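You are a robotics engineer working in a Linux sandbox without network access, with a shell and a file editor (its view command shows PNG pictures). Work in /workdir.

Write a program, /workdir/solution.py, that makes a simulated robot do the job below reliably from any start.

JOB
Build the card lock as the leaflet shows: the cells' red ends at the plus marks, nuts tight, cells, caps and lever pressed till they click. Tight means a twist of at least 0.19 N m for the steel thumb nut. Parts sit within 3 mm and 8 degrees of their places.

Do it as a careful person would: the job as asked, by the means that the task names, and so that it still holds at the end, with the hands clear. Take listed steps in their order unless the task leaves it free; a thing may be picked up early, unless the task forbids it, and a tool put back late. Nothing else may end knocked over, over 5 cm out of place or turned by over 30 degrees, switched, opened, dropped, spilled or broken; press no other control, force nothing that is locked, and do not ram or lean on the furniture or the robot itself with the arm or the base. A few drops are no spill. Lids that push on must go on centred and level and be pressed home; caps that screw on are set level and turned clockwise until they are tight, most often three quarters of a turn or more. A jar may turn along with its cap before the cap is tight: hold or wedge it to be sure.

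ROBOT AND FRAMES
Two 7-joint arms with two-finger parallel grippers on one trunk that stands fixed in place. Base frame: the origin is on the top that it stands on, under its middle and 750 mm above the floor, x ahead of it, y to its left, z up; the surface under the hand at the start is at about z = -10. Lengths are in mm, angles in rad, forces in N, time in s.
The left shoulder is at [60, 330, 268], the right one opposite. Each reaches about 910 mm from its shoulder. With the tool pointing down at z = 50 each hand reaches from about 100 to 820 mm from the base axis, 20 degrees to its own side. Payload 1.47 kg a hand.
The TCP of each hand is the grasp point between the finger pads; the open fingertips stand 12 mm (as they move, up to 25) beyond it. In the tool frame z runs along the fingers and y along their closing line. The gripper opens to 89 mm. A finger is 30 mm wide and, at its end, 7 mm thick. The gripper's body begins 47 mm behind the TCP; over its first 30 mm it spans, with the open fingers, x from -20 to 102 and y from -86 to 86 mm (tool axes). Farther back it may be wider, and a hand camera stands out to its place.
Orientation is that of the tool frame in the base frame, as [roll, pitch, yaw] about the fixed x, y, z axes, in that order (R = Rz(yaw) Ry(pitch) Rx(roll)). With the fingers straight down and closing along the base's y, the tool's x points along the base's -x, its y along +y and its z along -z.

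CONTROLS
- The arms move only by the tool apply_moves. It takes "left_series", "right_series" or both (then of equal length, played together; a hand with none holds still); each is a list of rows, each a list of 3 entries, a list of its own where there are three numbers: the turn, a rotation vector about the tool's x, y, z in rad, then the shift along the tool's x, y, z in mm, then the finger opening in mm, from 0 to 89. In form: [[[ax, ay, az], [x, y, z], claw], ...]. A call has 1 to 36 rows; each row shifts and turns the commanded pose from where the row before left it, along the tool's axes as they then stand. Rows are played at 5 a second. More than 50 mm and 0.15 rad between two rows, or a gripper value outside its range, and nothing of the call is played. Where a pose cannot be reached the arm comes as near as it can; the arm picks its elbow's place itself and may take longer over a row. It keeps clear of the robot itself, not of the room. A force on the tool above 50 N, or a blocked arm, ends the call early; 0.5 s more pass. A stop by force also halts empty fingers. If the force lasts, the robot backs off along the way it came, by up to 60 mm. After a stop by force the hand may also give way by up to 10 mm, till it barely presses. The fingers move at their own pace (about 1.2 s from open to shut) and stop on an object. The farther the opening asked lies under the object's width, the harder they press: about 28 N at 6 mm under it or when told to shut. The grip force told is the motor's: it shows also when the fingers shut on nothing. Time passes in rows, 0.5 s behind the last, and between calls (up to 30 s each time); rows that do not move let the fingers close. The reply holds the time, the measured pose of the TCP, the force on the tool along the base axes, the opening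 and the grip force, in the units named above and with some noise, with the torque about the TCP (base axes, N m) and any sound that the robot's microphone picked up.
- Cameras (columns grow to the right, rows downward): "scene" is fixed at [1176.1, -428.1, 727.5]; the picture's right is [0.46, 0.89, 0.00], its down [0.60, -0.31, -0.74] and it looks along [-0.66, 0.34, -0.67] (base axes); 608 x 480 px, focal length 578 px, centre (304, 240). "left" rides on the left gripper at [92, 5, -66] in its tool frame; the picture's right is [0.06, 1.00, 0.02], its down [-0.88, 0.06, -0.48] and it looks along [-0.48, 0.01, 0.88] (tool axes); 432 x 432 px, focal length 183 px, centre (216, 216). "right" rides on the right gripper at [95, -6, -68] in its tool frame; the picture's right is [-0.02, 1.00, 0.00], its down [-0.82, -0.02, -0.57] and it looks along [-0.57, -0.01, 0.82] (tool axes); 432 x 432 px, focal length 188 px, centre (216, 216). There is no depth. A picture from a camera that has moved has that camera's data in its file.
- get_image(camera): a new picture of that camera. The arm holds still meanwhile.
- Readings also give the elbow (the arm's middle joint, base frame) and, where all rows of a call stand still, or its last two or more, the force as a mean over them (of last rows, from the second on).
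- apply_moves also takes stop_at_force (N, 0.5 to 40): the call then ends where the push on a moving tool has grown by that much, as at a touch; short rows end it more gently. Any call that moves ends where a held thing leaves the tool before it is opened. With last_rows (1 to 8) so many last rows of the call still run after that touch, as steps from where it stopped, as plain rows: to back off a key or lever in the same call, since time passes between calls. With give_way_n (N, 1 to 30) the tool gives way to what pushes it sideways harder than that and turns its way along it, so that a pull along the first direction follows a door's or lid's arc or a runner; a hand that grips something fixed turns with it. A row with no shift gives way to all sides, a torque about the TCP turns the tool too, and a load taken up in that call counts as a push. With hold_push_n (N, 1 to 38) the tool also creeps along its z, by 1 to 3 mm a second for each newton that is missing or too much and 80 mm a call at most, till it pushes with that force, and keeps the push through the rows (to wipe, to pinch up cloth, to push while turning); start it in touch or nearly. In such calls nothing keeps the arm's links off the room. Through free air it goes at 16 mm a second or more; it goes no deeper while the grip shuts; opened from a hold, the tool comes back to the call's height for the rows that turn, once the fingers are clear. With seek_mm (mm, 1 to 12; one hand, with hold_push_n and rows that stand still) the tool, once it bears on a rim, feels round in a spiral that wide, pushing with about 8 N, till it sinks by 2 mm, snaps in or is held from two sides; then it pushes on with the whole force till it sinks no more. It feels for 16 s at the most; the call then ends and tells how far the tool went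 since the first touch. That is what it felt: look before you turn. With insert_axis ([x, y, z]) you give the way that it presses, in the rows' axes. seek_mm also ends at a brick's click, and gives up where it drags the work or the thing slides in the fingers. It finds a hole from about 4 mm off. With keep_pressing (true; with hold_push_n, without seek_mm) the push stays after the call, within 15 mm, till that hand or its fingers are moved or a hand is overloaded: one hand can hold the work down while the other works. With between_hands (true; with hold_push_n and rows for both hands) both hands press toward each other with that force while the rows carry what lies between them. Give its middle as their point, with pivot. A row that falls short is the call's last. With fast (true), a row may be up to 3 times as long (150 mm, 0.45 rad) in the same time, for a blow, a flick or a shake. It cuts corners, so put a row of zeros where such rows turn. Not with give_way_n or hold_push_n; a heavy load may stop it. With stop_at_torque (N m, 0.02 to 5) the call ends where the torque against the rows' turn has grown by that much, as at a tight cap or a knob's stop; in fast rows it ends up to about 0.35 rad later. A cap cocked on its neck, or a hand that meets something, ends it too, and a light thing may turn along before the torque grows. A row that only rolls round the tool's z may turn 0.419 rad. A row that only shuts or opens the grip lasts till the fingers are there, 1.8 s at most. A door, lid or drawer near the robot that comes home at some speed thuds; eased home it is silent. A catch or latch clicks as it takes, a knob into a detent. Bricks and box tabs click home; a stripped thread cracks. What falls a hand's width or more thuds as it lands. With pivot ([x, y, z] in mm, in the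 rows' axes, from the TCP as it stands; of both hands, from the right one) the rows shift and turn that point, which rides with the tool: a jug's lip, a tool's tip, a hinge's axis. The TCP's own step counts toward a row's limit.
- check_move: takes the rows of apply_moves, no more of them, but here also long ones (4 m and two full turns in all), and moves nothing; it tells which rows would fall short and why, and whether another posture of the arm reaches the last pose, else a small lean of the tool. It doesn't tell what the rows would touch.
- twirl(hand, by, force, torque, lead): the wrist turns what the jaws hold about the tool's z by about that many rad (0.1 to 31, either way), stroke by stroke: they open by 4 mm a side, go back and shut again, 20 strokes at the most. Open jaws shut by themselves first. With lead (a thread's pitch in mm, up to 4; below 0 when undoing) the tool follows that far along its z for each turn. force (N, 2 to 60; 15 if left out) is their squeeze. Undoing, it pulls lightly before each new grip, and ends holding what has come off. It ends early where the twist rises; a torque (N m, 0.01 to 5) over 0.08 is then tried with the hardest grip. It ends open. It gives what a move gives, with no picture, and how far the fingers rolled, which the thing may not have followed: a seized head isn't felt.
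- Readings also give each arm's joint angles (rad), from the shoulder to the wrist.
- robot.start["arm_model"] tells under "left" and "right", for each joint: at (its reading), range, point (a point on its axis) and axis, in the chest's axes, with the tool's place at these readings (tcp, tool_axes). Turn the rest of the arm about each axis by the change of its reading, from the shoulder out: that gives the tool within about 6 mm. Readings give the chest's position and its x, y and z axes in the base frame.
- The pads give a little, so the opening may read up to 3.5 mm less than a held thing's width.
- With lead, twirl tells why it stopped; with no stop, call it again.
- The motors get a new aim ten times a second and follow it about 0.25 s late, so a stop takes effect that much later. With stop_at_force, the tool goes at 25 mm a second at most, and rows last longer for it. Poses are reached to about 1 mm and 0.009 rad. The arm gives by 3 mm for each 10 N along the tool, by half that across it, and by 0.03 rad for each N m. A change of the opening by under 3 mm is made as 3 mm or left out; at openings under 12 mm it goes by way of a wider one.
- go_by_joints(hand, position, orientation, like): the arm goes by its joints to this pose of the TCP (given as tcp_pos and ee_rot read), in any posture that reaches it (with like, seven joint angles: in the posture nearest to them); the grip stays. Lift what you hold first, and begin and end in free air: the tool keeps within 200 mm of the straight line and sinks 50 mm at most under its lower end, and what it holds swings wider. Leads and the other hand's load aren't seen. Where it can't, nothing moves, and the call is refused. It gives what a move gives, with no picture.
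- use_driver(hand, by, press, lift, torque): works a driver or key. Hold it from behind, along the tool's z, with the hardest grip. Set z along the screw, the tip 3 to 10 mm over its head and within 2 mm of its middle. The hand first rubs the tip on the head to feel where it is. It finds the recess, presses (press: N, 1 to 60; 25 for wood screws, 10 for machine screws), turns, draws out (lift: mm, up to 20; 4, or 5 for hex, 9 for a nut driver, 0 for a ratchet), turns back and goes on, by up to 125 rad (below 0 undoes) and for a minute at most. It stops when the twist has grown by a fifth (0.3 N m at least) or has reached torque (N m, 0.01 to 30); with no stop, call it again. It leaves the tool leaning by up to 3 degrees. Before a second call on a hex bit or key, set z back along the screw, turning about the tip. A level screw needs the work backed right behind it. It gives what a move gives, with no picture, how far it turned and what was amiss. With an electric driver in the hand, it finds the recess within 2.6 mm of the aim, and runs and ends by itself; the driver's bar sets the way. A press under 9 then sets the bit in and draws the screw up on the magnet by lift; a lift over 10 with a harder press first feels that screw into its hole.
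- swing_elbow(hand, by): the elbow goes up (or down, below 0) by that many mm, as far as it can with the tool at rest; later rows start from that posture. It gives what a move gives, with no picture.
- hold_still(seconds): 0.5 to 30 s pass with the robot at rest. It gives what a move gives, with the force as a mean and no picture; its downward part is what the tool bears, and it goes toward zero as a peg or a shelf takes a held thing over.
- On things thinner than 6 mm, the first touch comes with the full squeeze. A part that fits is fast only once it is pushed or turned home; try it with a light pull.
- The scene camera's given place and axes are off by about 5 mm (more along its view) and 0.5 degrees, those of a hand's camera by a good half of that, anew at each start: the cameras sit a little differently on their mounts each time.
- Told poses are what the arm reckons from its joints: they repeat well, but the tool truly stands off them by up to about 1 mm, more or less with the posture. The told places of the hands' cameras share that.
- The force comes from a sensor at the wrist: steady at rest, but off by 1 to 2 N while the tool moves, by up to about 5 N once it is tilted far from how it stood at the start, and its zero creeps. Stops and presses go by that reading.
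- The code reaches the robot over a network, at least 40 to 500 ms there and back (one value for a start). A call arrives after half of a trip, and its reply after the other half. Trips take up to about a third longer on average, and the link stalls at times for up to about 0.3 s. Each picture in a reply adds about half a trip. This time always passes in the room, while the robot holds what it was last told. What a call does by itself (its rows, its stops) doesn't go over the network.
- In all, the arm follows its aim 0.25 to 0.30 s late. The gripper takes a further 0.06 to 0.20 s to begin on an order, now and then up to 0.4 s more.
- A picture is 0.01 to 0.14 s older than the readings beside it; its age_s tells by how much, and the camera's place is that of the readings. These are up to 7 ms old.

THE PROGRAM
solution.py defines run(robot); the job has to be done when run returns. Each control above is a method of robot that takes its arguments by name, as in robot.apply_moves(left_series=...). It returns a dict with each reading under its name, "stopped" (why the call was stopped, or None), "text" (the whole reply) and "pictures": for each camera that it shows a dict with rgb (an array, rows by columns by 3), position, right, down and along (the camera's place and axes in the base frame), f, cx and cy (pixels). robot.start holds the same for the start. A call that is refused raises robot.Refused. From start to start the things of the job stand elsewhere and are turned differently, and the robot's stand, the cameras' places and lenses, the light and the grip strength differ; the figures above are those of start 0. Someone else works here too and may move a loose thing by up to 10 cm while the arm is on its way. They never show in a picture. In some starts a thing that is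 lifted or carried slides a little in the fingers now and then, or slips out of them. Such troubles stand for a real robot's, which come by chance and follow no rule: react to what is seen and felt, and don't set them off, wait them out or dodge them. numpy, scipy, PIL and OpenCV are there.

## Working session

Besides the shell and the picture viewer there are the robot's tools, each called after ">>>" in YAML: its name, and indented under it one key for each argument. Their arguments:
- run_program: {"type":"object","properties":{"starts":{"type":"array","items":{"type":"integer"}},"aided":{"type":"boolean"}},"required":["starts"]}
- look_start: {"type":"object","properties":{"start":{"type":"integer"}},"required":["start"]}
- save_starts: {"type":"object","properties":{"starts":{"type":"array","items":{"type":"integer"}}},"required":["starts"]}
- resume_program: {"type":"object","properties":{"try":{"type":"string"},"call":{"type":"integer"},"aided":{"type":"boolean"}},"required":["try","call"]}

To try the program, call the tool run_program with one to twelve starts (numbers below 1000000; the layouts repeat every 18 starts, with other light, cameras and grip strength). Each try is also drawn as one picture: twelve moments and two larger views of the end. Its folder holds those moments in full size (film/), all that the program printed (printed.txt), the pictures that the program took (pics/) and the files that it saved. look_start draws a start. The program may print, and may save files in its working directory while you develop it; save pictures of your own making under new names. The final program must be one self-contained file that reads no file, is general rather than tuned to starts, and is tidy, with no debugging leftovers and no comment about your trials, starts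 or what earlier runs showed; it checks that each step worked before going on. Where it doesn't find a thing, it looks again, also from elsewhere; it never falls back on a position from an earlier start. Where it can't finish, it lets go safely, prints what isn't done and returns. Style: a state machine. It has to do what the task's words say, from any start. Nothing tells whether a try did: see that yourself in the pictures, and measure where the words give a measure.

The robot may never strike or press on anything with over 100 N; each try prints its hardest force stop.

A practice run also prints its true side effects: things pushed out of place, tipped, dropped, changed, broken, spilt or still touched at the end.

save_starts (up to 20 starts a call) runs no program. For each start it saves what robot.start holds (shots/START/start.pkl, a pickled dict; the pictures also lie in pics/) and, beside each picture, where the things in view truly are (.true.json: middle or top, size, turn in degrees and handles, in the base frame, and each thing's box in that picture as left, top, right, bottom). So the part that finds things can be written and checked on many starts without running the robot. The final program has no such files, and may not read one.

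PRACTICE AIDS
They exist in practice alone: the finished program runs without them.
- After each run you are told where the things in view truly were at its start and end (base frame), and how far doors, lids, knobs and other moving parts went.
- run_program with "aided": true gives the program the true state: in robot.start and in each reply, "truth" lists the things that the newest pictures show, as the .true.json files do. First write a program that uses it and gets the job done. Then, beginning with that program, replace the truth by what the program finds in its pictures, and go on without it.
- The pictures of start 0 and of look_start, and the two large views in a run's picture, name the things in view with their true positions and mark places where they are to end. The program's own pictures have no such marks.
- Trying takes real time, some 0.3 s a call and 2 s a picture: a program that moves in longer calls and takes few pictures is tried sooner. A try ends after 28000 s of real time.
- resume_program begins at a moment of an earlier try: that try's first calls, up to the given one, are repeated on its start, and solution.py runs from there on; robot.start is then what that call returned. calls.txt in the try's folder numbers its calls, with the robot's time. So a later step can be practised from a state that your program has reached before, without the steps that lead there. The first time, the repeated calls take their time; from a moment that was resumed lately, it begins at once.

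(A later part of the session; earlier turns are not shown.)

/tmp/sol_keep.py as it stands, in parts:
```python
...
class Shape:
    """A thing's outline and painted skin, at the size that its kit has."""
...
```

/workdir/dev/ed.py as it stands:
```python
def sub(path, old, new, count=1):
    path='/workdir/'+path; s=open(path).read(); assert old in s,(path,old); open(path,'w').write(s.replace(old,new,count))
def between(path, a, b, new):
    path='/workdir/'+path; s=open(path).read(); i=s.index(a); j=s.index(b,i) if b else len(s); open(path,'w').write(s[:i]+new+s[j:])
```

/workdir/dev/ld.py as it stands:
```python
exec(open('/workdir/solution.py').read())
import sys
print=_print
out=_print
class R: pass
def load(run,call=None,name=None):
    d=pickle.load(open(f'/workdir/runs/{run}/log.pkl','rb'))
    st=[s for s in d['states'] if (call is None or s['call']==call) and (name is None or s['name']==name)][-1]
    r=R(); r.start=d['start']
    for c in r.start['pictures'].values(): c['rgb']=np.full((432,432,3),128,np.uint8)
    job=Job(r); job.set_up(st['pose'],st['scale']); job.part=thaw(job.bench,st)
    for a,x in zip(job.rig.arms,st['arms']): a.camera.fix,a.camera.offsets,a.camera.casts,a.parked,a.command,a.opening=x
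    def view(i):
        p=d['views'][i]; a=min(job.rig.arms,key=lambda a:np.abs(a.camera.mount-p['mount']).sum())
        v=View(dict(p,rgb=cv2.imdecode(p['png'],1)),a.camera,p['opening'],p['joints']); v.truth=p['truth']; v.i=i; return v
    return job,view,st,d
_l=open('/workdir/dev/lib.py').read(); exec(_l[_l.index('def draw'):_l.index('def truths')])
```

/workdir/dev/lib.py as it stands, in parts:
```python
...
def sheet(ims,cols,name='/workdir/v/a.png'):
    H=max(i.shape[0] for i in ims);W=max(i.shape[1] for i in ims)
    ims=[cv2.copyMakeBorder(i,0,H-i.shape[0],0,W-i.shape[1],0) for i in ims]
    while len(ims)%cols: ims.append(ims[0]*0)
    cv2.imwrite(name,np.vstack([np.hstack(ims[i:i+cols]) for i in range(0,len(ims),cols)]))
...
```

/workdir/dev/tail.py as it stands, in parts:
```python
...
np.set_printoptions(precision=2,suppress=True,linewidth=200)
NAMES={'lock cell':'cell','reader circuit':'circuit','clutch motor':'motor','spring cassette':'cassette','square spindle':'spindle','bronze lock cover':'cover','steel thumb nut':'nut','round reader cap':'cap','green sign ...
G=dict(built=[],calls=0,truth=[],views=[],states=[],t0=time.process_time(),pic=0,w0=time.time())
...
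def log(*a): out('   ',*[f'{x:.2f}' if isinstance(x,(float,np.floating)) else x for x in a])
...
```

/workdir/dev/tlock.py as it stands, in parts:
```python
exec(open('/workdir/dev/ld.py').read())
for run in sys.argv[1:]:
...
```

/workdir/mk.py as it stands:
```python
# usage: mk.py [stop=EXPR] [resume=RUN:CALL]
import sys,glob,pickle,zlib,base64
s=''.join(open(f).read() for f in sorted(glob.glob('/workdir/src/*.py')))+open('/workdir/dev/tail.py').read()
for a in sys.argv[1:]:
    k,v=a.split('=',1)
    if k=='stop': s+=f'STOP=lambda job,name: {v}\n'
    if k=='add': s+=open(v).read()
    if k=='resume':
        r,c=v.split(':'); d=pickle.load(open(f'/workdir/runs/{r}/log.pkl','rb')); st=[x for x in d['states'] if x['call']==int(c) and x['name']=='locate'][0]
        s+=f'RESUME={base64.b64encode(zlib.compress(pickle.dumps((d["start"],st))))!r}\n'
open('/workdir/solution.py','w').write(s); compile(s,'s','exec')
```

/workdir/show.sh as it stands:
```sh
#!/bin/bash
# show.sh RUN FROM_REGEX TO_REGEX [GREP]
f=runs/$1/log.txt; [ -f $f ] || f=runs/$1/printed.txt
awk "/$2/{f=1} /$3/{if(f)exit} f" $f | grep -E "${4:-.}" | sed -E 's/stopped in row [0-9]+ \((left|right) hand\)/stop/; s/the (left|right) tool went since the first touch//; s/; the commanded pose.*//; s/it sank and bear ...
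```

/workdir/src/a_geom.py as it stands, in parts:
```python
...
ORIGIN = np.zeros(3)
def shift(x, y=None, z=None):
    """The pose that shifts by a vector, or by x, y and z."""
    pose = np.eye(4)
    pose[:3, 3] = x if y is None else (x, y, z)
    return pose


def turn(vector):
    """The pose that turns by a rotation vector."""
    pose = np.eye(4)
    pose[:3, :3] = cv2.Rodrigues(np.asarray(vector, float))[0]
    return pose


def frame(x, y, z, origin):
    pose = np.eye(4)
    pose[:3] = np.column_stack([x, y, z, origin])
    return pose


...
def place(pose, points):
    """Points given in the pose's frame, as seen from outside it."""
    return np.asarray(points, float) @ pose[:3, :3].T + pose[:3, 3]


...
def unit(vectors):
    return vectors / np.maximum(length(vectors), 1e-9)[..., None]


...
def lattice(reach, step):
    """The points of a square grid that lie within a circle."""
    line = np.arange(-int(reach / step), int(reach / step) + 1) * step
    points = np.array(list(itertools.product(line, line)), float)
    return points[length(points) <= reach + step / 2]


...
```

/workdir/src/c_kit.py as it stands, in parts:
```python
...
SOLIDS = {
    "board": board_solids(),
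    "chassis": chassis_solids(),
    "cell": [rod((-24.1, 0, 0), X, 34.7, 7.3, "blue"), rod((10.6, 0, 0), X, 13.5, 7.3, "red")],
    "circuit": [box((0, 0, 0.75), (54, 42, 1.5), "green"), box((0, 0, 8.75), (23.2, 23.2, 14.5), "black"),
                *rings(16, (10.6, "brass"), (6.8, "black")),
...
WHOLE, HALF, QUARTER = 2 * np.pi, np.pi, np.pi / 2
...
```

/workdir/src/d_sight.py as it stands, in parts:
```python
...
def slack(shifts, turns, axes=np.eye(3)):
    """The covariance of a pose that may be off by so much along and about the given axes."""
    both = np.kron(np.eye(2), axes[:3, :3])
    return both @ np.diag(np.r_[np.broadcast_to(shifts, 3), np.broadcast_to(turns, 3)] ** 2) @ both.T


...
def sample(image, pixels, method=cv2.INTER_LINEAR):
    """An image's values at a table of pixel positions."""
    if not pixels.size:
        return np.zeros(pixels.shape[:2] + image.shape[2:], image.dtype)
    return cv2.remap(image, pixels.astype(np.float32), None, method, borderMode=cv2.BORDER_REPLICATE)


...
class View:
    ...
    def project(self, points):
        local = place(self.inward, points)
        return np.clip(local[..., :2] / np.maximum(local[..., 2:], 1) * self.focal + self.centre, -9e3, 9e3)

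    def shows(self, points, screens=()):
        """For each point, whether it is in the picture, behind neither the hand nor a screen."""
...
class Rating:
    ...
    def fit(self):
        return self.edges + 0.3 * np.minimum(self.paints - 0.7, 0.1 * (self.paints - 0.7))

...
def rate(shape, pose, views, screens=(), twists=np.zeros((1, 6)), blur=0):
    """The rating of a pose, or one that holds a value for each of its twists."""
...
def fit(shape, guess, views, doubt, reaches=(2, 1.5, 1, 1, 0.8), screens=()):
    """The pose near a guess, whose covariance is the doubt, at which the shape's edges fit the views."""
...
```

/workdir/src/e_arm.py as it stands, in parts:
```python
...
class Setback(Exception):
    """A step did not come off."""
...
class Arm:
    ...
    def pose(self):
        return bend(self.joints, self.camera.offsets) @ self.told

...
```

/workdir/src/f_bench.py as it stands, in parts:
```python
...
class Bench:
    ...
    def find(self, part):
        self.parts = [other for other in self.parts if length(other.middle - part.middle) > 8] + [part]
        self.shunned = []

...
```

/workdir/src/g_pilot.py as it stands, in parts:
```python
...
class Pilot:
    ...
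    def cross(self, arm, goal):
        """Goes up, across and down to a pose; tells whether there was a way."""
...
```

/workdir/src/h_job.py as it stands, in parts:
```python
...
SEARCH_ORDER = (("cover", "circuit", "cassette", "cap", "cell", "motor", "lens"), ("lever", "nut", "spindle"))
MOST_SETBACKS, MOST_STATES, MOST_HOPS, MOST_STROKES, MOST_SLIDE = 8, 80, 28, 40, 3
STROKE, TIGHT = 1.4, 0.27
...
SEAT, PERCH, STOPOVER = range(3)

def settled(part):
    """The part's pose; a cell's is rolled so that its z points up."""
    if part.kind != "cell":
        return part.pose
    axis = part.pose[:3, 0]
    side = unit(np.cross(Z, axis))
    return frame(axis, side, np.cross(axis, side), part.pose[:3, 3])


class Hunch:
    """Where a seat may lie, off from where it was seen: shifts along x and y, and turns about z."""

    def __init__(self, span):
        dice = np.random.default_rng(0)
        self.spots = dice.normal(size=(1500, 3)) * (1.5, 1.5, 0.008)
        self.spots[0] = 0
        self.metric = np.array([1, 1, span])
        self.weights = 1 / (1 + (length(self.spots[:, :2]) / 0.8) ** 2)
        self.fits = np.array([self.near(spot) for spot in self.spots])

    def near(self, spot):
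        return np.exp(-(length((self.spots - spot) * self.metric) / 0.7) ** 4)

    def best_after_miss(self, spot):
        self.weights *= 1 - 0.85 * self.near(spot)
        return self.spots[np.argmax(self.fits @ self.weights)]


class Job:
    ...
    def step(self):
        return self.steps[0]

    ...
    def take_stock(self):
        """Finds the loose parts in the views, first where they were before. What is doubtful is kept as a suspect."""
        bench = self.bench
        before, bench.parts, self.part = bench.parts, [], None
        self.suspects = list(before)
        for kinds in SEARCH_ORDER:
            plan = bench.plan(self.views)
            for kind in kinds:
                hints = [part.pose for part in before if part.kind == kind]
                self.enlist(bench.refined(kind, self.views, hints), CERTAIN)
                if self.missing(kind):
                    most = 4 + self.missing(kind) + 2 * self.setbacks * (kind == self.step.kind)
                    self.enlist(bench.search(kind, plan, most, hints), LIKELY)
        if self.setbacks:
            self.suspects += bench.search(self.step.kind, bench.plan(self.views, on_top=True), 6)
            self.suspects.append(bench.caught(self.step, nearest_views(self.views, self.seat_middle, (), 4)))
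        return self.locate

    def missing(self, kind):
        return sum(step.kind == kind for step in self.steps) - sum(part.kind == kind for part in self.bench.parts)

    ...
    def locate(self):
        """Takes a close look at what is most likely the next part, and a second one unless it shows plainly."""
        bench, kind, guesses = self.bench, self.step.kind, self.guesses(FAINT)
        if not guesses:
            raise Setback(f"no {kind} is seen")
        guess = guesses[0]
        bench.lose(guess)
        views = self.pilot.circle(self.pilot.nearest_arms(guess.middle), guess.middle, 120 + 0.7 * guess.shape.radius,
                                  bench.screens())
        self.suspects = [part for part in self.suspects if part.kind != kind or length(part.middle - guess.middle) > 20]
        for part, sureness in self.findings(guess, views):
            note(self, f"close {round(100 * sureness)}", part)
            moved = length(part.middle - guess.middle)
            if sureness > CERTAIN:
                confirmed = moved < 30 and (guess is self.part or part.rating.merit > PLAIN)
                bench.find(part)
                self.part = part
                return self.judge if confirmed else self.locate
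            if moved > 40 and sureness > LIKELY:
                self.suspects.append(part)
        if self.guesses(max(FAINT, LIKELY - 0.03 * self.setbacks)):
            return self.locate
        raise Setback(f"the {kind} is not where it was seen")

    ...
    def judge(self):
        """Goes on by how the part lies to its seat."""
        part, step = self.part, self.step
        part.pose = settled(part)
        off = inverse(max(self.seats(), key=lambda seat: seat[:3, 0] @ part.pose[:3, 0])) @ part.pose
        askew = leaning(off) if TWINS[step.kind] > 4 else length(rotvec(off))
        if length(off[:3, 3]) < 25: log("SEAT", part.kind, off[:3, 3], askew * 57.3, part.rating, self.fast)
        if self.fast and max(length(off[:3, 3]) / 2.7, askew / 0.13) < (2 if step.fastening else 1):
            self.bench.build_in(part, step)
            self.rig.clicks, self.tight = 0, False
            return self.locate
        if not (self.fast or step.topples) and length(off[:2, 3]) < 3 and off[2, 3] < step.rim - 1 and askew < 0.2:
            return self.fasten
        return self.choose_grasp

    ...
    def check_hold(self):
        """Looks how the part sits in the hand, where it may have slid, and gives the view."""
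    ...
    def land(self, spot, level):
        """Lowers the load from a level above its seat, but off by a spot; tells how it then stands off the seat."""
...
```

```bash
cd /workdir; ./show.sh 028_start27 'locate lens' '^\[1200' | grep -vE "MISS|SHORT|piece" | cut -c1-140 | head -130
```

```text
[827 t1744 cpu180 v136] locate lens
 close 64 lens [162.8 21.7 4.9] z [-0.01 -0.01 1.] <m0.61 e0.61 p0.98 s1.00> err [-0.2 -0.3 0.9] tilt 0 yaw -142.0
[836 t1761 cpu181 v139] judge lens
[836 t1761 cpu181 v139] choose_grasp lens
 grasp 0 right 0.82 tilt 0.01/0.00 [0. 0. 5.11] 15 18 8
[845 t1778 cpu182 v139] pick lens
 pregrasp [-0.23 0.18 -0.02] <m0.51 e0.51 p0.92 s1.00>
 left -0.18 width -0.06 28.0 [0.8 0.4 -0.3]
 hold v140 [0.31 0.35] [0.2 -0.1 0.2] [-0. -0. 0.] [-0.1 -0.1 0.5] [-0.1 0.1 -0.1] err [0.7 0.1 -0.2]
[851 t1787 cpu182 v141] carry lens
 TRUE-SLIDE 853 apply_moves [0.3 0.7 23.1] -> [29.8 -85.4 68.8] 0.00
Setback: the right hand did not arrive: stop: the held thing left the tool
[853 t1788 cpu182 v141] recover lens
[855 t1791 cpu182 v141] locate lens
 close 5 lens [274.6 264.5 17.5] z [-0.22 0.46 0.86] <m-0.00 e0.00 p0.00 s0.00> err [179.6 302.5 13.5] tilt 180 yaw 55.0
 close 57 lens [94.8 -38.5 4.3] z [0.01 0. -1.] <m0.52 e0.54 p0.91 s0.86> err [-0.2 -0.5 0.3] tilt 180 yaw 55.0
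[869 t1805 cpu185 v144] locate lens
 course blocked [1 2 3 4 5 6 7 8] 10
 course blocked [1 2 3 4 5 6 7 8] 10
 course blocked [3 4 5 6 7] 14
 course blocked [3 4 5 6 7] 14
 close 62 lens [95. -38.3 4.1] z [-0.01 -0. 1.] <m0.57 e0.56 p0.92 s1.00> err [0. -0.3 0.1] tilt 180 yaw 55.0
[882 t1829 cpu186 v147] judge lens
[882 t1829 cpu186 v147] choose_grasp lens
 grasp 0 left 1.99 tilt 0.15/0.16 [5.02 0. 7.39] 15 18 8
[891 t1850 cpu187 v147] pick lens
 pregrasp [0.29 -0.48 -0.05] <m0.43 e0.43 p0.96 s0.94>
 left -0.44 width -0.06 27.6 [0. 0.4 -0.3]
 SLID v148 [0.12 0.32] [-0.2 0.1 -0.2] [0.1 0.1 -0.] [-0. 0.2 1.4] [0.5 0.2 -0.3] err [0.4 0.5 0.7]
[897 t1858 cpu187 v149] carry lens
 hold v149 [0.36 0.35] [-0.1 -0.3 -0.1] [-0.1 0.1 0.] [-0.2 -0.7 0.3] [-0.5 1. 0.4] err [0.8 -0.1 1.]
 track 0 [0. 0.29] 0.06 0.50
[901 t1863 cpu187 v150] insert lens
 hold v150 [0.37 0.36] [0. -0. 0.] [-0. 0. 0.] [-0.1 -0.4 0.3] [0.6 1.1 -1.] err [0.5 -0.4 1.4]
 track 0 [0. 0.24] 0.01 0.47
 land [0.55 5.97 0.01] -> [0.93 6.35 1.64] [-0.22 -0.16 0.02] [0.8 -0.6 2.4]
 land [0. 0. 0.] -> [0.3 0.05 1.53] [-0.05 -0.1 0.02] [-0.2 0.4 2.6]
 land [-0.64 -0.23 0.25] -> [-0.97 -0.45 1.64] [-0.22 -0.15 0.02] [0.7 -1.1 2.4]
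 land [-0.48 0.57 0.14] -> [-0.32 1.01 1.43] [-0.13 -0.07 0.03] [0.7 -0.8 2.4]
 land [0.1 -0.87 -0.03] -> [0.43 -0.64 1.33] [-0.03 0.02 0.04] [-0.7 0.5 2.7]
 land [-0.85 0.13 0.02] -> [-0.97 0.66 1.33] [-0.03 0.02 0.04] [-0.9 0.8 3.]
 land [0.75 0.27 -0.23] -> [0.73 0.36 1.33] [-0.03 0.02 0.04] [-0.5 0.8 2.8]
 land [-0.34 -1.13 -0.23] -> [-0.37 -1.14 1.13] [-0.03 0.02 0.04] [-0.7 0.8 2.7]
 land [-0.3 -0.15 0.01] -> [-0.37 0.36 1.23] [-0.03 0.02 0.04] [-0.7 0.5 2.9]
 land [1.35 -1.01 -0.38] -> [1.44 -0.6 1.33] [-0.14 -0.01 -0.48] [0.6 -1. 2.2]
 land [0.75 0.83 -0.08] -> [0.16 0.74 1.43] [-0.07 0.13 0.06] [0.6 -0.8 2.2]
 land [1.41 0.92 0.25] -> [1.16 1.37 1.03] [-0.01 0.14 0.06] [-0.5 0.7 2.7]
 land [-1.3 -0.46 0.19] -> [-1.15 -0.33 1.23] [-0.01 0.15 0.06] [-0.6 0.5 2.7]
 land [0.81 -1.53 0.17] -> [0.75 -1.63 0.93] [-0.01 0.15 0.06] [-0.3 0.5 2.7]
[931 t1917 cpu188 v151] release lens
[933 t1920 cpu188 v151] fasten lens
[933 t1920 cpu188 v151] press lens
 touch [0.08 0.26 2.57] [0.2 0. -0.4]
 push 14 [1.31 -0.51 -0.19] [-0.08 -0.35 0.21] [-1. 1.7 11.6] 
 push 22 [1.81 -1.01 -0.29] [0.03 -0.36 0.21] [-5.8 5.6 23.2] 
 push 30 [2.01 -1.11 -0.59] [0.03 -0.36 0.21] [-8.7 7.8 30.3] 
 push 38 [2.31 -1.41 -0.59] [-0.09 -0.46 0.21] [-10.2 8.4 36.1] 
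[943 t1939 cpu188 v151] inspect lens
 track 0 [0.12 -0.06] -0.05 0.56
 seat0 lens [396.9 59.4 72.6] z [0.04 -0.01 1.] <m0.53 e0.53 p0.86 s1.00> err [-0.1 0.4 -0.4] tilt 180 yaw 5.0
 SEAT lens [-1.9 -0.29 2.2] 2.15 <m0.53 e0.53 p0.86 s1.00> False
[952 t1950 cpu188 v153] choose_grasp lens
 grasp 0 right 0.89 tilt 0.04/0.00 [0. 0. 5.11] 15 18 8
[962 t1968 cpu189 v153] pick lens
 pregrasp [0.34 0.6 0.08] <m0.56 e0.56 p0.85 s1.00>
 left 0.24 width -0.06 28.5 [0.5 0.4 -0.3]
 TRUE-SLIDE 967 apply_moves [4.2 -0.2 23.1] -> [-2.3 0.6 22.3] 15.30
 hold v154 [0.35 0.37] [-0.2 0.1 -0.2] [0. 0.1 -0.] [-0.4 -0.5 -0.2] [-0.4 -0.8 -0.6] err [0. -0.3 0.5]
[968 t1977 cpu189 v155] carry lens
 hold v155 [0.3 0.29] [-0.1 -0. -0.1] [0. 0. -0.] [-0.3 -0.3 0.1] [-0.4 1.3 -0.4] err [0. 0.5 0.7]
 track 0 [-0.99 0.23] 0.09 0.57
[972 t1979 cpu189 v156] insert lens
 hold v156 [0.29 0.28] [0. -0.2 0.] [-0. 0. 0.] [-0.3 -0.3 0.4] [-0.5 0.9 -0.4] err [-0.2 0. 0.3]
 track 0 [-0.31 -0.06] 0.01 0.56
 land [0.54 5.98 0.01] -> [0.75 5.42 2.71] [-0.21 0.17 -0.07] [-0.1 -0.5 2.2]
 land [0. 0. 0.] -> [-0.32 0.37 2.61] [0.08 0.14 0.04] [0.3 0.1 2.]
 land [0.32 -0.59 -0.15] -> [0.24 -0.44 2.71] [0.06 0.03 0.04] [0.3 0.1 1.9]
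 land [0.77 0.36 0.13] -> [0.93 -0.14 2.6] [0.06 0.03 0.04] [0.6 0. 1.8]
 land [-0.79 -0.42 -0.25] -> [-0.73 -0.24 2.69] [0.07 0.14 0.04] [-0.1 -0.2 1.9]
 land [0.5 0.71 0.12] -> [0.47 0.56 2.59] [0.07 0.14 0.04] [0.1 -0.5 2.]
 land [-0.36 -0.97 0.27] -> [-0.03 -0.84 2.48] [0.07 0.14 0.05] [-0.2 -0.3 2.1]
 land [-1.13 0.76 -0.11] -> [-1.14 1.26 2.38] [0.07 0.14 0.05] [0.2 -0.2 2.]
 land [-1.15 -1.2 -0.09] -> [-0.74 -1.24 2.37] [0.07 0.14 0.05] [0. -0.3 2.2]
 land [-1.74 -0.11 -0.19] -> [-1.74 -0.15 2.47] [0.07 0.14 0.05] [0.1 -0.1 2.]
 land [-0.03 1.34 -0.45] -> [0.09 1.62 2.46] [0.2 -0.28 -0.47] [0.1 -0.5 2.2]
 land [1.08 0.8 -0.17] -> [0.73 0.72 2.36] [0.21 -0.17 -0.47] [0.1 -0.5 2.2]
 land [1.3 -1.03 0.21] -> [1.42 -0.96 2.35] [0.06 0.03 0.1] [-0.1 -0.3 2.1]
 land [-0.9 0.5 -0.24] -> [-0.68 1.17 2.24] [0.12 0.03 -0.36] [0.3 0.1 1.7]
 land [1.52 0.68 -0.18] -> [1.52 0.97 2.33] [0.12 0.03 -0.36] [0.4 -0.2 1.9]
 land [0.42 -1.91 0.68] -> [0.3 -1.76 2.23] [0.06 0.03 0.62] [1. -0.8 1.8]
 land [-1.1 -0.07 0.39] -> [-0.91 0.34 2.32] [0.06 0.03 0.62] [0.2 -0.3 2.1]
 land [-1.64 -1.33 0.4] -> [-1.2 -0.77 2.42] [0.06 0.03 0.22] [0.1 -0.2 1.9]
 land [1.7 -0.23 0.13] -> [1.9 -0.17 1.8] [0.06 0.04 0.22] [-0.2 -0.5 1.9]
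[1012 t2052 cpu190 v157] release lens
[1014 t2055 cpu190 v157] fasten lens
[1014 t2055 cpu190 v157] press lens
 TRUE-MOVE 1020 apply_moves cassette [383. -53. 48. 0.] -> [386. -53. 48. 0.]
 touch [0.74 0.04 4.07] [0.8 0.2 -0.3]
 push 14 [1.32 0.88 -0.7] [0.26 -0.11 -0.3] [-2.6 -3.5 14.] 
 push 22 [1.42 0.88 -0.8] [0.37 -0.12 -0.3] [-4.9 -5.9 22.] 
 push 30 [2.22 1.68 -0.8] [0.54 -0.13 -0.35] [-7.3 -8.5 31.1] 
 TRUE-MOVE 1024 apply_moves circuit [390. 23. 52. 0.] -> [393. 23. 52. 0.]
 push 38 [2.92 2.28 -0.8] [0.76 -0.22 -0.41] [-8.2 -9.7 37.7] 
[1025 t2075 cpu190 v157] inspect lens
 track 0 [0.4 0.33] -0.11 0.53
 seat0 lens [398.6 62.1 72.1] z [-0. 0.03 1.] <m0.33 e0.33 p0.70 s0.99> err [-1.4 -1.9 -0.9] tilt 180 yaw 5.0
 seat1 lens [399.9 64.6 73.3] z [0.03 -0.01 1.] <m0.58 e0.58 p0.89 s1.00> err [-0.1 0.6 0.3] tilt 180 yaw 5.0
 SEAT lens [-2.99 3. 2.87] 1.96 <m0.58 e0.58 p0.89 s1.00> False
[1035 t2085 cpu190 v159] choose_grasp lens
 grasp 0 right 0.88 tilt 0.03/0.00 [0. 0. 5.11] 15 18 8
[1040 t2089 cpu191 v159] pick lens
 pregrasp [0.1 -0.13 -0.] <m0.53 e0.53 p0.86 s1.00>
 left 0.29 width -0.06 27.6 [0.5 0.4 -0.6]
 TRUE-SLIDE 1045 apply_moves [-2. -0.5 21.5] -> [-0.2 0. 22.9] 15.30
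 hold v160 [0.26 0.26] [-0.2 -0. -0.2] [0. 0. -0.] [-0.7 -0.1 0.2] [-0. -0.8 -0.3] err [-0.6 -0.2 -0.4]
[1046 t2098 cpu191 v161] carry lens
 hold v161 [0.26 0.26] [0. -0. 0.] [-0. 0. 0.] [-0.5 -0.1 0.5] [-0.1 0.2 -0.1] err [-0.3 -0. -0.1]
 track 0 [-0.33 0.12] 0.06 0.58
[1050 t2101 cpu191 v162] insert lens
 hold v162 [0.33 0.32] [0.1 -0. 0.] [0. 0. -0.] [-0.3 -0.4 0.1] [0.1 -1.5 -0.7] err [-0.2 -0.3 -0.4]
 track 0 [-0.27 -0.12] 0.08 0.56
 land [0.54 5.98 0.01] -> [0.89 5.86 3.17] [-0.16 -0.08 0.24] [0.2 -0.6 2.]
 land [0. 0. 0.] -> [0.1 0.36 2.86] [-0.16 -0.08 0.24] [-0.2 -0.5 2.1]
 land [-0.19 -0.67 -0.48] -> [0.34 0.06 3.05] [-0.15 0.04 -0.1] [-0.2 -0.7 2.]
 land [-0.75 -0.91 -0.31] -> [-0.16 -0.48 2.75] [-0.04 0.03 -0.1] [-0.4 0.8 1.8]
 land [-1.39 -0.25 0.21] -> [-0.6 -0.15 2.65] [0.21 0.29 0.24] [0.3 -0.2 2.1]
 land [-1.42 0.52 -0.1] -> [-1.11 0.75 4.34] [-0.17 -0.09 -0.22] [0. -0.3 1.9]
 land [-1.05 -0.41 0.21] -> [-0.54 -0.22 4.54] [0.47 -0.02 0.3] [0. -0.3 2.2]
 land [-0.64 -0.71 -0.16] -> [-0.64 -0.18 4.53] [0.36 -0.01 -0.22] [0.6 0. 1.9]
 land [-0.18 0. 0.23] -> [0.39 0.4 4.32] [-0.07 -0.27 0.3] [0.2 -0.2 2.]
```

```bash
cd /workdir; export OMP_NUM_THREADS=1; cat > /tmp/t.py <<'E'
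exec(open('/workdir/dev/ld.py').read())
job,view,st,d=load('028_start27'); b=job.bench; ims=[]
for i in (136,137,138,139,140,144,145,146,147,148,149,150,151,152,153,157,158,159):
    v=view(i); t=[t for t in v.truth if t['name']=='green signal lens'][0]; c=np.array(t['centre'])
    u=v.project(c[None])[0]; r=16*v.focal/place(v.inward,c)[2]; k=100/r
    im=cv2.warpAffine(v.rgb[...,::-1].copy(),np.array([[k,0,100-k*u[0]],[0,k,100-k*u[1]]]),(200,200),flags=cv2.INTER_CUBIC)
    im=(255*(im/255.)**.7).astype(np.uint8); cv2.putText(im,f"{i} tilt {t['tilt']}",(2,12),0,.4,(255,0,255)); ims.append(im)
print(t)
sheet(ims,6)
E
python /tmp/t.py
```

```text
{'name': 'green signal lens', 'centre': [400.0, 64.0, 73.0], 'size': [15.0, 15.0, 13.0], 'yaw': 5.0, 'tilt': 180, 'foot_top_z': [67.0, 80.0]}
```

View /workdir/v/a.png

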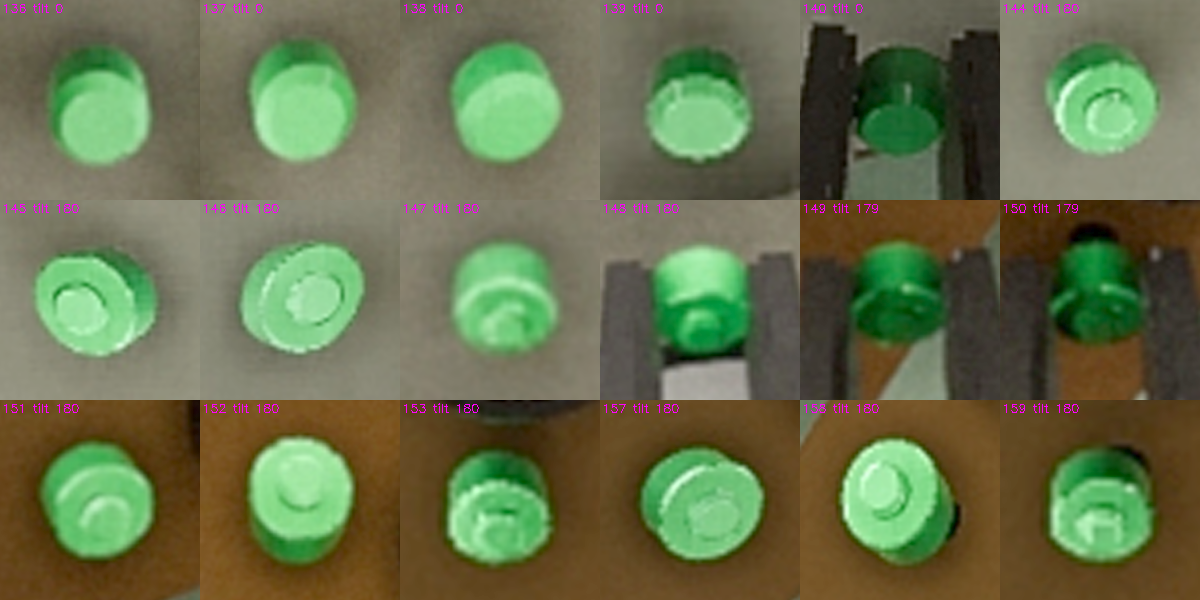

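```bash
cd /workdir; export OMP_NUM_THREADS=1; cat > /tmp/t.py <<'E'
exec(open('/workdir/dev/ld.py').read())
import os
for run in sys.argv[1:]:
    if not os.path.exists(f'runs/{run}/log.pkl'): continue
    job,view,st,d=load(run); b=job.bench; S=d['states']; stem=Shape(SOLIDS['lens'][:1],b.scale); shape=b.shapes['lens']; o=[]
    for n,s in enumerate(S):
        cur=[p for p in s['parts'] if p[4] and p[0]=='lens']
        if not cur or S[n-1]['name'] not in('locate','inspect') or s['name']=='recover': continue
        vs=[view(i) for i in range(S[n-1]['nview'],s['nview'])]; T=cur[0][1]
        up=max((T,T@shift(2*shape.middle)@turn(HALF*X)),key=leaning)
        up=fit(shape,up,vs,slack(0.5,0.03))
        tw=np.c_[lattice(0.8,0.4),np.zeros((len(lattice(0.8,0.4)),4))]
        t=[t for t in vs[0].truth if t['name']=='green signal lens']
        o.append(f"{t[0]['tilt'] if t else '?'}:{rate(stem,up,vs).edges:.2f}/{rate(stem,up,vs,(),tw).edges.max():.2f}")
    print(run,*o)
E
python /tmp/t.py $(ls runs | grep -E '^02[568]') | paste -sd' ' | fold -w 200; ./show.sh 028_start20 'locate cover' 'locate nut' | grep -vE "MISS|SHORT|piece|found" | cut -c1-140 | head -80;
```

```text
025_start0 0:0.14/0.19 025_start10 0:0.23/0.24 025_start12 0:0.18/0.20 025_start13 025_start2 0:0.15/0.17 025_start4 0:0.14/0.16 025_start7 0:0.19/0.23 025_start8 0:0.13/0.15 026_start0 0:0.17/0.22 02
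6_start13 0:0.18/0.21 026_start14 0:0.22/0.23 026_start15 0:0.18/0.21 0:0.19/0.21 026_start16 0:0.15/0.21 026_start19 0:0.16/0.20 026_start24 0:0.18/0.19 026_start3 0:0.23/0.29 028_start18 0:0.15/0.17
 028_start20 0:0.17/0.19 028_start21 0:0.18/0.21 028_start22 0:0.08/0.10 028_start23 0:0.13/0.14 028_start25 0:0.20/0.20 028_start26 0:0.16/0.19 028_start27 0:0.14/0.15 180:0.24/0.34 180:0.34/0.37 180
:0.19/0.26 180:0.18/0.24 180:0.29/0.38 180:0.28/0.33 180:0.25/0.28 180:0.26/0.29 180:0.31/0.35 180:0.22/0.27
[511 t756 cpu204 v109] locate cover
 close 66 cover [286.8 -111.8 25.9] z [-0. 0. 1.] <m0.63 e0.66 p0.90 s0.86> err [-0.2 0.2 -0.1] tilt 0 yaw 87.0
[523 t769 cpu206 v112] judge cover
[523 t769 cpu206 v112] choose_grasp cover
 grasp 0 left 0.25 tilt 0.00/0.00 [0. 0. 15.09] 57 18 8
[533 t785 cpu206 v112] pick cover
 pregrasp [0.09 0.24 0.18] <m0.57 e0.69 p0.94 s0.62>
 left 0.78 width 0.23 27.5 [0.5 -0.9 0.1]
 hold v113 [0.63 0.64] [0.2 -0.2 0.] [0. -0. 0.1] [0.5 -0.2 -0.1] [-0.1 -0.1 0.1] err [-0.4 0.1 -0.7]
[539 t794 cpu207 v114] carry cover
 hold v114 [0.62 0.63] [-0. 0. 0.1] [-0. -0. -0.] [0.1 0.1 0.1] [-0.6 -0. -0.] err [0.3 0.3 -0.5]
 track 0 [-0.62 0.27] -0.23 0.44
 hold v115 [0.59 0.6] [-0.1 0. -0.] [-0.1 0. 0.] [-0. 0. -0.] [-0.2 0. 0.] err [0. -0.3 -0.7]
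[547 t805 cpu208 v116] insert cover
 hold v116 [0.55 0.55] [0. 0. -0.] [0. 0. -0.] [0.1 -0. -0.] [0.2 -0. -0.] err [0.2 -0.2 -0.8]
 TRUE-SLIDE 551 apply_moves [-0.3 0.3 23.6] -> [0.2 -0.1 30.2] 56.60
 land [0. 0. 0.] -> [0.73 -0.49 6.54] [-0.02 -0.1 0.13] [0.8 -0.8 -2.1]
 land [-0.41 0.2 0.04] -> [0.48 -0.59 6.34] [-0.02 -0.03 0.13] [0.1 -0.1 2.2]
 land [-0.89 0.55 -0.16] -> [-0.17 -0.29 6.54] [-0.02 -0.1 -0.38] [0.4 -0.5 0.3]
 land [-0.91 0.58 0.22] -> [-0.47 -0.17 6.34] [-0.14 -0.1 -0.04] [0.5 -1.7 1.6]
 land [-0.56 0.81 0.57] -> [-0.27 0.21 6.34] [-0.02 -0.1 0.48] [-0.5 0.1 1.1]
 land [-0.21 1.06 0.07] -> [-0.01 -0.07 6.24] [-0.14 -0.05 0.3] [0.1 -0.2 1.7]
 land [0.07 1.27 -0.12] -> [0.75 0.13 6.04] [-0.14 0.02 0.13] [-0.8 0. 1.6]
 land [-0.65 1.4 -0.24] -> [-0.29 0.63 6.24] [-0.15 0.08 -0.33] [0.6 -1.6 0.5]
 land [-0.91 -0.08 0.13] -> [-0.49 -0.6 6.24] [-0.03 0.08 0.25] [0.6 0.9 0.8]
 land [0.3 0.97 -0.36] -> [0.11 0.43 6.54] [-0.15 0.08 -0.15] [0. -0.9 0.7]
 land [0.54 0.89 -0.41] -> [0.19 0.82 6.55] [-0.17 0.42 -0.16] [-1.4 -0.6 -1.6]
 land [0.33 -0.38 -0.51] -> [-0.3 -0.41 7.04] [0.25 0.1 -0.44] [-2. -0.2 1.7]
 land [0.62 0.99 0.43] -> [0.52 0.25 6.14] [-0.26 0.07 0.02] [-0.1 -0.3 -0.1]
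 land [0.56 1.18 0.65] -> [0.32 0.12 6.04] [-0.32 0.07 0.13] [-2. -0.7 0.3]
 land [0.68 1.1 -0.28] -> [0.5 0.22 6.35] [-0.16 0.25 -0.15] [-2.2 -0.2 -0.6]
 land [-0.67 1.57 0.14] -> [-0.29 0.93 6.04] [-0.15 0.08 -0.27] [0.6 -1. 0.9]
 land [0.32 1.45 0.79] -> [-0.06 0.95 6.15] [-0.27 0.18 0.42] [-2.2 0.5 1.6]
 land [-1.01 0.5 0.25] -> [-0.28 0.15 6.05] [-0.26 0.07 0.42] [1.2 -1.5 0.9]
 land [-1.35 0.39 0.07] -> [-0.98 0.35 6.25] [-0.26 0.07 0.25] [1.2 -0.6 0.6]
 land [0.02 0.72 -0.64] -> [-0.07 0.34 6.24] [-0.14 -0.1 -0.38] [-0.1 0.1 0.4]
 land [-1.43 -0.04 -0.18] -> [-0.79 -0.46 6.94] [-0.13 -0.22 -0.09] [1.9 0. -1.9]
 land [0.05 -0.51 -0.37] -> [0.02 -0.38 7.04] [0.15 -0.09 -0.38] [-0.5 0.2 1.4]
 land [0.35 0.8 -0.63] -> [0. -0.18 7.14] [0.14 0.09 -0.55] [-1.4 0.6 1.4]
 land [-0.27 -0.73 0.18] -> [0.3 -0.34 6.04] [-0.25 -0.05 0.02] [0.1 0.3 0.3]
 land [-0.51 -1.09 0.27] -> [-0.35 -0.6 10.14] [-0.03 0.03 -0.04] [-0.1 2.7 -1.2]
 land [-1.34 0.49 -0.01] -> [-1.06 -0.44 6.05] [-0.25 -0.11 -0.04] [0.7 -1.5 1.4]
 land [0.76 1. -0.24] -> [0.64 0.36 5.94] [-0.25 -0.11 -0.04] [0.3 -0.8 0.6]
 land [-0.97 1.43 0.08] -> [-0.22 0.36 6.15] [-0.25 -0.17 0.02] [0.6 -1.2 0.2]
Setback: the cover does not go into its seat.
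[605 t919 cpu208 v117] recover cover
[605 t919 cpu208 v117] put_aside cover
 TRUE-SLIDE 608 apply_moves [-0.3 -0. 29.7] -> [-1.6 -4.6 68.] 44.10
Setback: the left hand did not arrive: stop: the held thing left the tool
[608 t927 cpu208 v117] recover cover
[610 t929 cpu208 v117] survey cover
 course blocked [21 22 23 24 25 26 27] 31
 track 0 [-0.23 -0.3] 0.12 0.45
[717 t1026 cpu215 v147] take_stock cover
[717 t1026 cpu230 v147] locate cover
 close 69 cover [291.9 -111.1 26.3] z [-0. 0. 1.] <m0.62 e0.69 p0.90 s0.75> err [-0.1 -0.1 0.3] tilt 0 yaw 89.0
[728 t1056 cpu231 v150] judge cover
[728 t1056 cpu231 v150] choose_grasp cover
 grasp 0 left 0.89 tilt 0.00/0.00 [-0. 0. 15.09] 57 18 8
[737 t1072 cpu231 v150] pick cover
 pregrasp [-0.05 0.27 0.01] <m0.57 e0.69 p0.94 s0.62>
 left -0.70 width -0.07 27.3 [-0.1 -0.8 0.7]
 hold v151 [0.59 0.6] [0.1 -0.2 0.3] [0.2 0.2 -0.] [0.2 -0.1 0.3] [0.2 0.2 -0.1] err [0.4 0.3 -0.5]
[743 t1080 cpu231 v152] carry cover
 hold v152 [0.55 0.57] [-0.1 -0. 0.] [0.1 0. 0.] [0. -0.1 0.1] [0.2 0.1 0.] err [-0.8 -0.1 0.1]
 track 0 [-0.3 0.12] 0.06 0.38
 hold v153 [0.46 0.46] [0.1 0. -0.] [-0.2 0. -0.] [0.1 0. 0.1] [0. 0.1 -0.] err [-0.7 0.3 -0.5]
[751 t1091 cpu232 v154] insert cover
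 hold v154 [0.43 0.45] [0. -0. -0.] [0.2 -0.1 0.] [0. -0.1 0.1] [0.3 0. 0.] err [-0.4 0.4 0.]
 land [0. 0. 0.] -> [0.5 -0.39 -0.4] [-0.06 -0.15 0.14] [-0.6 2. 2.6]
[756 t1104 cpu233 v155] release cover
[758 t1107 cpu233 v155] fasten cover
[758 t1107 cpu233 v155] inspect cover
 seat0 cover [400.9 -106.3 55.7] z [0. 0. 1.] <m0.52 e0.61 p0.89 s0.67> err [-0.1 0.7 0.7] tilt 0 yaw -86.0
 SEAT cover [0.62 -0.12 0.22] 0.27 <m0.52 e0.61 p0.89 s0.67> True
```

```bash
cd /workdir; export OMP_NUM_THREADS=1; sed -i "s/stem=Shape(SOLIDS\['lens'\]\[:1\],b.scale)/stem=Shape([rod(ORIGIN,Z,0.1,3.6,'lime')],b.scale)/; s/^        up=fit(shape,up,vs,slack(0.5,0.03))//; s/lattice(0.8,0.4)/lattice(0.6,0.3)/g" /tmp/t.py; python /tmp/t.py $(ls runs | grep -E '^02[568]') | cut -d' ' -f2- | paste -sd' ' | fold -w 200
```

```text
0:0.16/0.17 0:0.24/0.25 0:0.17/0.19 025_start13 0:0.16/0.18 0:0.11/0.17 0:0.20/0.21 0:0.09/0.12 0:0.19/0.20 0:0.21/0.23 0:0.26/0.26 0:0.17/0.20 0:0.19/0.22 0:0.16/0.18 0:0.20/0.21 0:0.20/0.20 0:0.28/0
.28 0:0.15/0.17 0:0.18/0.18 0:0.21/0.22 0:0.06/0.11 0:0.13/0.14 0:0.16/0.20 0:0.18/0.20 0:0.14/0.16 180:0.21/0.41 180:0.36/0.43 180:0.21/0.24 180:0.20/0.26 180:0.32/0.38 180:0.19/0.31 180:0.28/0.34 18
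0:0.23/0.28 180:0.35/0.42 180:0.22/0.30
```

```bash
cd /workdir; export OMP_NUM_THREADS=1; cat > /tmp/t.py <<'E'
exec(open('/workdir/dev/ld.py').read())
import os
rows=[]
for run in sys.argv[1:]:
    if not os.path.exists(f'runs/{run}/log.pkl'): continue
    job,view,st,d=load(run); b=job.bench; S=d['states']; shape=b.shapes['lens']; o=[]
    for n,s in enumerate(S):
        cur=[p for p in s['parts'] if p[4] and p[0]=='lens']
        if not cur or S[n-1]['name'] not in('locate','inspect') or s['name']=='recover': continue
        vs=[view(i) for i in range(S[n-1]['nview'],s['nview'])]; T=cur[0][1]
        up=max((T,T@shift(2*shape.middle)@turn(HALF*X)),key=leaning)
        t=[t for t in vs[0].truth if t['name']=='green signal lens']
        f=[]
        for r in (3.0,3.5,4):
            g=lattice(r,0.5); P=place(up,np.c_[g,np.zeros(len(g))]); A=np.c_[np.ones(len(g)),g,(g*g).sum(1)]
            L=[np.log(sample(v.rgb.astype(np.float32),v.project(P)[None],cv2.INTER_CUBIC)[0].mean(1)+20) for v in vs]
            f+=[np.mean([l.std() for l in L]),np.mean([(l-A@np.linalg.lstsq(A,l,rcond=None)[0]).std() for l in L])]
        rows.append([t[0]['tilt'],*np.array(f)*100])
R_=np.array(rows); np.set_printoptions(precision=1)
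for j in range(1,7): print(np.sort(R_[R_[:,0]<90,j])[-8:],np.sort(R_[R_[:,0]>90,j]))
E
python /tmp/t.py $(ls runs | grep -E '^02[24568]')
```

```text
[1.6 1.7 1.7 2.  2.  2.1 2.1 2.8] [ 7.2  7.8  7.9  7.9  8.2  8.8  8.8  9.5  9.8 13.9]
[1.1 1.3 1.3 1.4 1.5 1.5 1.6 1.6] [4.6 5.2 5.5 5.7 6.3 6.5 6.6 7.4 7.4 9.7]
[1.7 1.8 1.8 2.  2.2 2.2 2.3 3. ] [ 8.7  9.1 11.2 11.3 11.7 12.4 13.2 14.3 14.3 17.9]
[1.1 1.3 1.4 1.5 1.5 1.6 1.6 1.7] [ 5.7  6.4  6.8  7.5  7.8  8.1  9.6 10.2 10.3 11.3]
[1.8 2.  2.  2.1 2.4 2.4 2.5 3.2] [ 9.3 10.6 13.  13.5 13.8 15.5 15.6 16.2 17.6 19.1]
[1.3 1.4 1.5 1.6 1.6 1.6 1.6 1.7] [ 7.1  7.7  8.7  8.9  9.   9.2 10.4 11.7 12.8 13.8]
```

```bash
cd /workdir; export OMP_NUM_THREADS=1; cat > /tmp/e.py <<'E'
exec(open('/workdir/dev/ed.py').read())
H='src/h_job.py'; F='src/f_bench.py'; K='src/c_kit.py'; P='src/g_pilot.py'
between(H,'def settled(part):','class Hunch:','''def settled(part, views):
    """The part's pose, with what its outline leaves open.

    A cell is rolled so that its z points up. A lens that stands is upright if its top is plain, without the stem.
    """
    if part.kind == "cell":
        axis = part.pose[:3, 0]
        side = unit(np.cross(Z, axis))
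        return frame(axis, side, np.cross(axis, side), part.pose[:3, 3])
    if part.kind == "lens" and abs(part.pose[2, 2]) > 0.9:
        upright, flipped = sorted((part.pose, part.pose @ shift(2 * part.shape.middle) @ turn(HALF * X)), key=leaning)
        top = place(flipped, np.pad(lattice(3.5, 0.5), ((0, 0), (0, 1))))
        shades = [np.log(sample(view.rgb, view.project(top)[None]).mean(2) + 20) for view in views if view.shows(top).all()]
        return flipped if sum(shade.std() - 0.055 for shade in shades) > 0 else upright
    return part.pose


''')
sub(H,'''        part.pose = settled(part)
''','')
sub(H,'''                bench.find(part)
                self.part = part
''','''                bench.find(part)
                self.part, part.pose = part, settled(part, views)
''')
sub(H,'''            return self.locate
        state = self.judge()
''','''            return self.locate
        part.pose = part.pose if self.fast else settled(part, views)
        state = self.judge()
''')
E
grep -n "settled" src/h_job.py; sed -n '/    def insert/,/    def straighten/p' src/h_job.py
```

```text
16:def settled(part):
259:        part.pose = settled(part)
    def insert(self):
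        """Feels for the seat. A load that has slid down in the fingers meets the rim higher up than is known."""
        arm, step = self.arm, self.step
        level = 3 - self.bench.relief(but=self.part).headroom(self.body_at(self.goal), 3)
        arm.follow(shift((level + 2) * Z) @ self.goal @ inverse(arm.hold), step=10)
        self.follow_lock([self.check_hold()])
        rim, depth = step.rim * self.bench.scale, step.rim - step.snug
        if depth < 3:
            rim = self.land(-6 * self.bench.lock.pose[:3, 0], level)[1]
        hunch, aim, bias, misses = Hunch(self.part.shape.high[0]), ORIGIN, ORIGIN, {}
        for _ in range(MOST_HOPS):
            spot, height = self.land(aim - bias, level)
            rim = np.clip(height - 0.25 * depth, rim, max(rim, step.rim + MOST_SLIDE))
            if height < rim - 0.45 * depth:
                return self.push_home if step.topples and self.errand == SEAT else self.release
            misses[height], level, bias = spot, max(height, rim) + 3, bias + 0.4 * (spot - aim)
            aim = misses.pop(min(misses)) if min(misses) < rim - 0.45 * depth else hunch.best_after_miss(spot)
        raise Setback(f"the {step.kind} does not go into its seat")

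    def straighten(self):
```

```bash
cd /workdir; export OMP_NUM_THREADS=1; sed -i 's/part.pose = part.pose if self.fast else settled(part, views)/part.pose = settled(part, () if self.fast else views)/' /tmp/e.py; cat >> /tmp/e.py <<'E'
between(H,'''        rim, depth = step.rim * self.bench.scale''','''        raise Setback(f"the {step.kind} does not go into''','''        rim, depth, held_as = step.rim * self.bench.scale, step.rim - step.snug, self.grasp.tool
        if depth < SHALLOW:
            rim = self.land(-6 * self.bench.lock.pose[:3, 0], level)[1]
        hunch, aim, bias, misses = Hunch(self.part.shape.high[0]), ORIGIN, ORIGIN, {}
        for hop in range(MOST_HOPS):
            spot, height = self.land(aim - bias, level)
            if height < rim - 0.45 * depth:
                return self.push_home if step.topples and self.errand == SEAT else self.release
            if hop % 6 == 1 and self.check_hold() and self.grasp.tool is not held_as:
                return self.insert
            if depth < SHALLOW:
                rim += min(height - rim, 0.5) / 3
            else:
                rim = np.clip(height - 0.25 * depth, rim, step.rim + MOST_SLIDE)
            misses[height], level, bias = spot, max(height, rim) + 3, bias + 0.4 * (spot - aim)
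            aim = misses.pop(min(misses)) if min(misses) < rim - 0.45 * depth else hunch.best_after_miss(spot)
''')
sub(H,'MOST_SETBACKS, MOST_STATES, MOST_HOPS, MOST_STROKES, MOST_SLIDE = 8, 80, 28, 40, 3','MOST_SETBACKS, MOST_STATES, MOST_HOPS, MOST_STROKES = 8, 100, 28, 40\nMOST_SLIDE, SHALLOW = 3, 3')
E
python /tmp/e.py; python mk.py resume=028_start27:869; ./show.sh 028_start22 'locate spindle' 'choose_grasp spindle' '^\[|close|found spi|TRUE' | cut -c1-150;  grep -m1 "found spindle" runs/028_start22/log.txt
```

```text
[516 t868 cpu173 v97] locate spindle
 close 33 spindle [415.1 -211.3 33.5] z [-0.05 -0.03 1.] <m0.30 e0.36 p0.61 s0.78> err [0.1 -0.3 0.5] tilt 0 yaw -101.0
 close 33 spindle [415.3 -211.1 33.6] z [-0.06 -0.05 1.] <m0.30 e0.36 p0.60 s0.78> err [0.3 -0.1 0.6] tilt 0 yaw -101.0
 close 30 spindle [415.1 -211.3 33.6] z [-0.05 -0.04 1.] <m0.30 e0.36 p0.61 s0.78> err [0.1 -0.3 0.6] tilt 0 yaw -101.0
[533 t896 cpu179 v100] recover spindle
[534 t904 cpu179 v100] survey spindle
[593 t959 cpu184 v117] take_stock spindle
 found spindle [414.7 -212.1 32.6] z [-0.03 0.01 1.] <m0.29 e0.35 p0.59 s0.80> err [-0.3 -1.1 -0.4] tilt 0 yaw -101.0
[593 t959 cpu213 v117] locate spindle
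 close 34 spindle [364.5 158.8 62.] z [0. -1. 0.04] <m0.29 e0.29 p0.77 s1.00> err [-50.5 369.8 29.] tilt 0 yaw -101.0
 close 34 spindle [364.5 158.8 62.] z [0. -1. 0.04] <m0.29 e0.29 p0.77 s1.00> err [-50.5 369.8 29.] tilt 0 yaw -101.0
 close 31 spindle [364.5 158.8 62.] z [0. -1. 0.04] <m0.29 e0.29 p0.77 s1.00> err [-50.5 369.8 29.] tilt 0 yaw -101.0
[602 t998 cpu220 v120] locate spindle
 close 25 spindle [361.6 105.1 50.2] z [-0.13 -0.91 -0.4] <m0.20 e0.23 p0.87 s0.71> err [-53.4 316.1 17.2] tilt 0 yaw -101.0
 close 25 spindle [361.6 105.1 50.2] z [-0.13 -0.91 -0.4] <m0.20 e0.23 p0.87 s0.71> err [-53.4 316.1 17.2] tilt 0 yaw -101.0
 close 33 spindle [363.8 152.3 59.4] z [-0. -1. 0.04] <m0.31 e0.31 p0.75 s1.00> err [-51.2 363.3 26.4] tilt 0 yaw -101.0
[612 t1015 cpu228 v123] locate spindle
 close 35 spindle [365.4 156.4 61.3] z [0.01 -1. 0.07] <m0.30 e0.29 p0.74 s1.00> err [-49.6 367.4 28.3] tilt 0 yaw -101.0
 close 35 spindle [365.4 156.4 61.3] z [0.01 -1. 0.07] <m0.30 e0.29 p0.74 s1.00> err [-49.6 367.4 28.3] tilt 0 yaw -101.0
 close 32 spindle [365.4 156.4 61.3] z [0.01 -1. 0.07] <m0.30 e0.29 p0.74 s1.00> err [-49.6 367.4 28.3] tilt 0 yaw -101.0
[622 t1032 cpu237 v126] locate spindle
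 close 38 spindle [414.3 -211.4 33.] z [0. -0.02 1.] <m0.33 e0.39 p0.61 s0.79> err [-0.7 -0.4 -0.] tilt 0 yaw -101.0
[638 t1062 cpu239 v129] locate spindle
 close 37 spindle [414.1 -211.9 33.3] z [0.01 -0.01 1.] <m0.32 e0.37 p0.64 s0.79> err [-0.9 -0.9 0.3] tilt 0 yaw -101.0
[647 t1073 cpu242 v132] judge spindle
    found spindle [ 414.3 -212.2   33.5] z [-0.   -0.01  1.  ] <m0.28 e0.34 p0.58 s0.83> err [-0.7 -0.2  0.5] tilt 0 yaw -101.0
```

>>> resume_program:
  try: "028_start27"
  call: 869
  aided: true

```text
start 27: the program ran to its end; ended at 3039 s after 639 calls; force stops 0; side effects: none; picture: runs/029_start27/film.png
truly, at the start (base frame, mm): spring cassette middle [500.0, -23.0, 17.0], turned 72.0 degrees; square spindle middle [434.0, -229.0, 34.0], turned -69.0 degrees; clutch motor middle [315.0, 19.0, 19.0], turned 41.0 degrees; reader circuit middle [359.0, -268.0, 17.0], turned -120.0 degrees; bronze lock cover middle [205.0, 184.0, 23.0], turned 81.0 degrees; lock cell middle [489.0, 323.0, 16.0], turned 85.0 degrees; lock cell middle [483.0, 230.0, 16.0], turned -99.0 degrees; lock cell middle [417.0, 347.0, 16.0], turned 81.0 degrees; lock cell middle [410.0, 259.0, 16.0], turned 84.0 degrees; steel thumb nut middle [343.0, 333.0, 16.0], turned -141.0 degrees; steel thumb nut middle [344.0, 250.0, 16.0], turned 138.0 degrees; round reader cap middle [300.0, 404.0, 7.0], turned -170.0 degrees; green signal lens middle [163.0, 22.0, 4.0], turned -142.0 degrees; door lever middle [152.0, -189.0, 14.0], turned -158.0 degrees; card lock leaflet middle [649.0, -19.0, 126.0], turned -95.0 degrees; lock chassis middle [394.0, 41.0, 46.0], turned -95.0 degrees
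truly, at the end (base frame, mm): square spindle middle [386.0, -53.0, 66.0], turned 84.0 degrees; bronze lock cover middle [394.0, 42.0, 52.0], turned -95.0 degrees; steel thumb nut middle [382.0, -83.0, 74.0], turned -132.0 degrees; steel thumb nut middle [406.0, 168.0, 74.0], turned 68.0 degrees; round reader cap middle [392.0, 23.0, 71.0], turned 140.0 degrees; green signal lens middle [279.0, 5.0, 16.0], turned -79.0 degrees; door lever middle [154.0, -188.0, 14.0], turned -158.0 degrees
[1058] Setback: the right hand did not arrive: stopped in row 19 (right hand): the held thing left the tool; the commanded pose is now the measured one.
[1508] Not done: lens, lever.
[1508] END left 2 t 3038.9 MB 531
```

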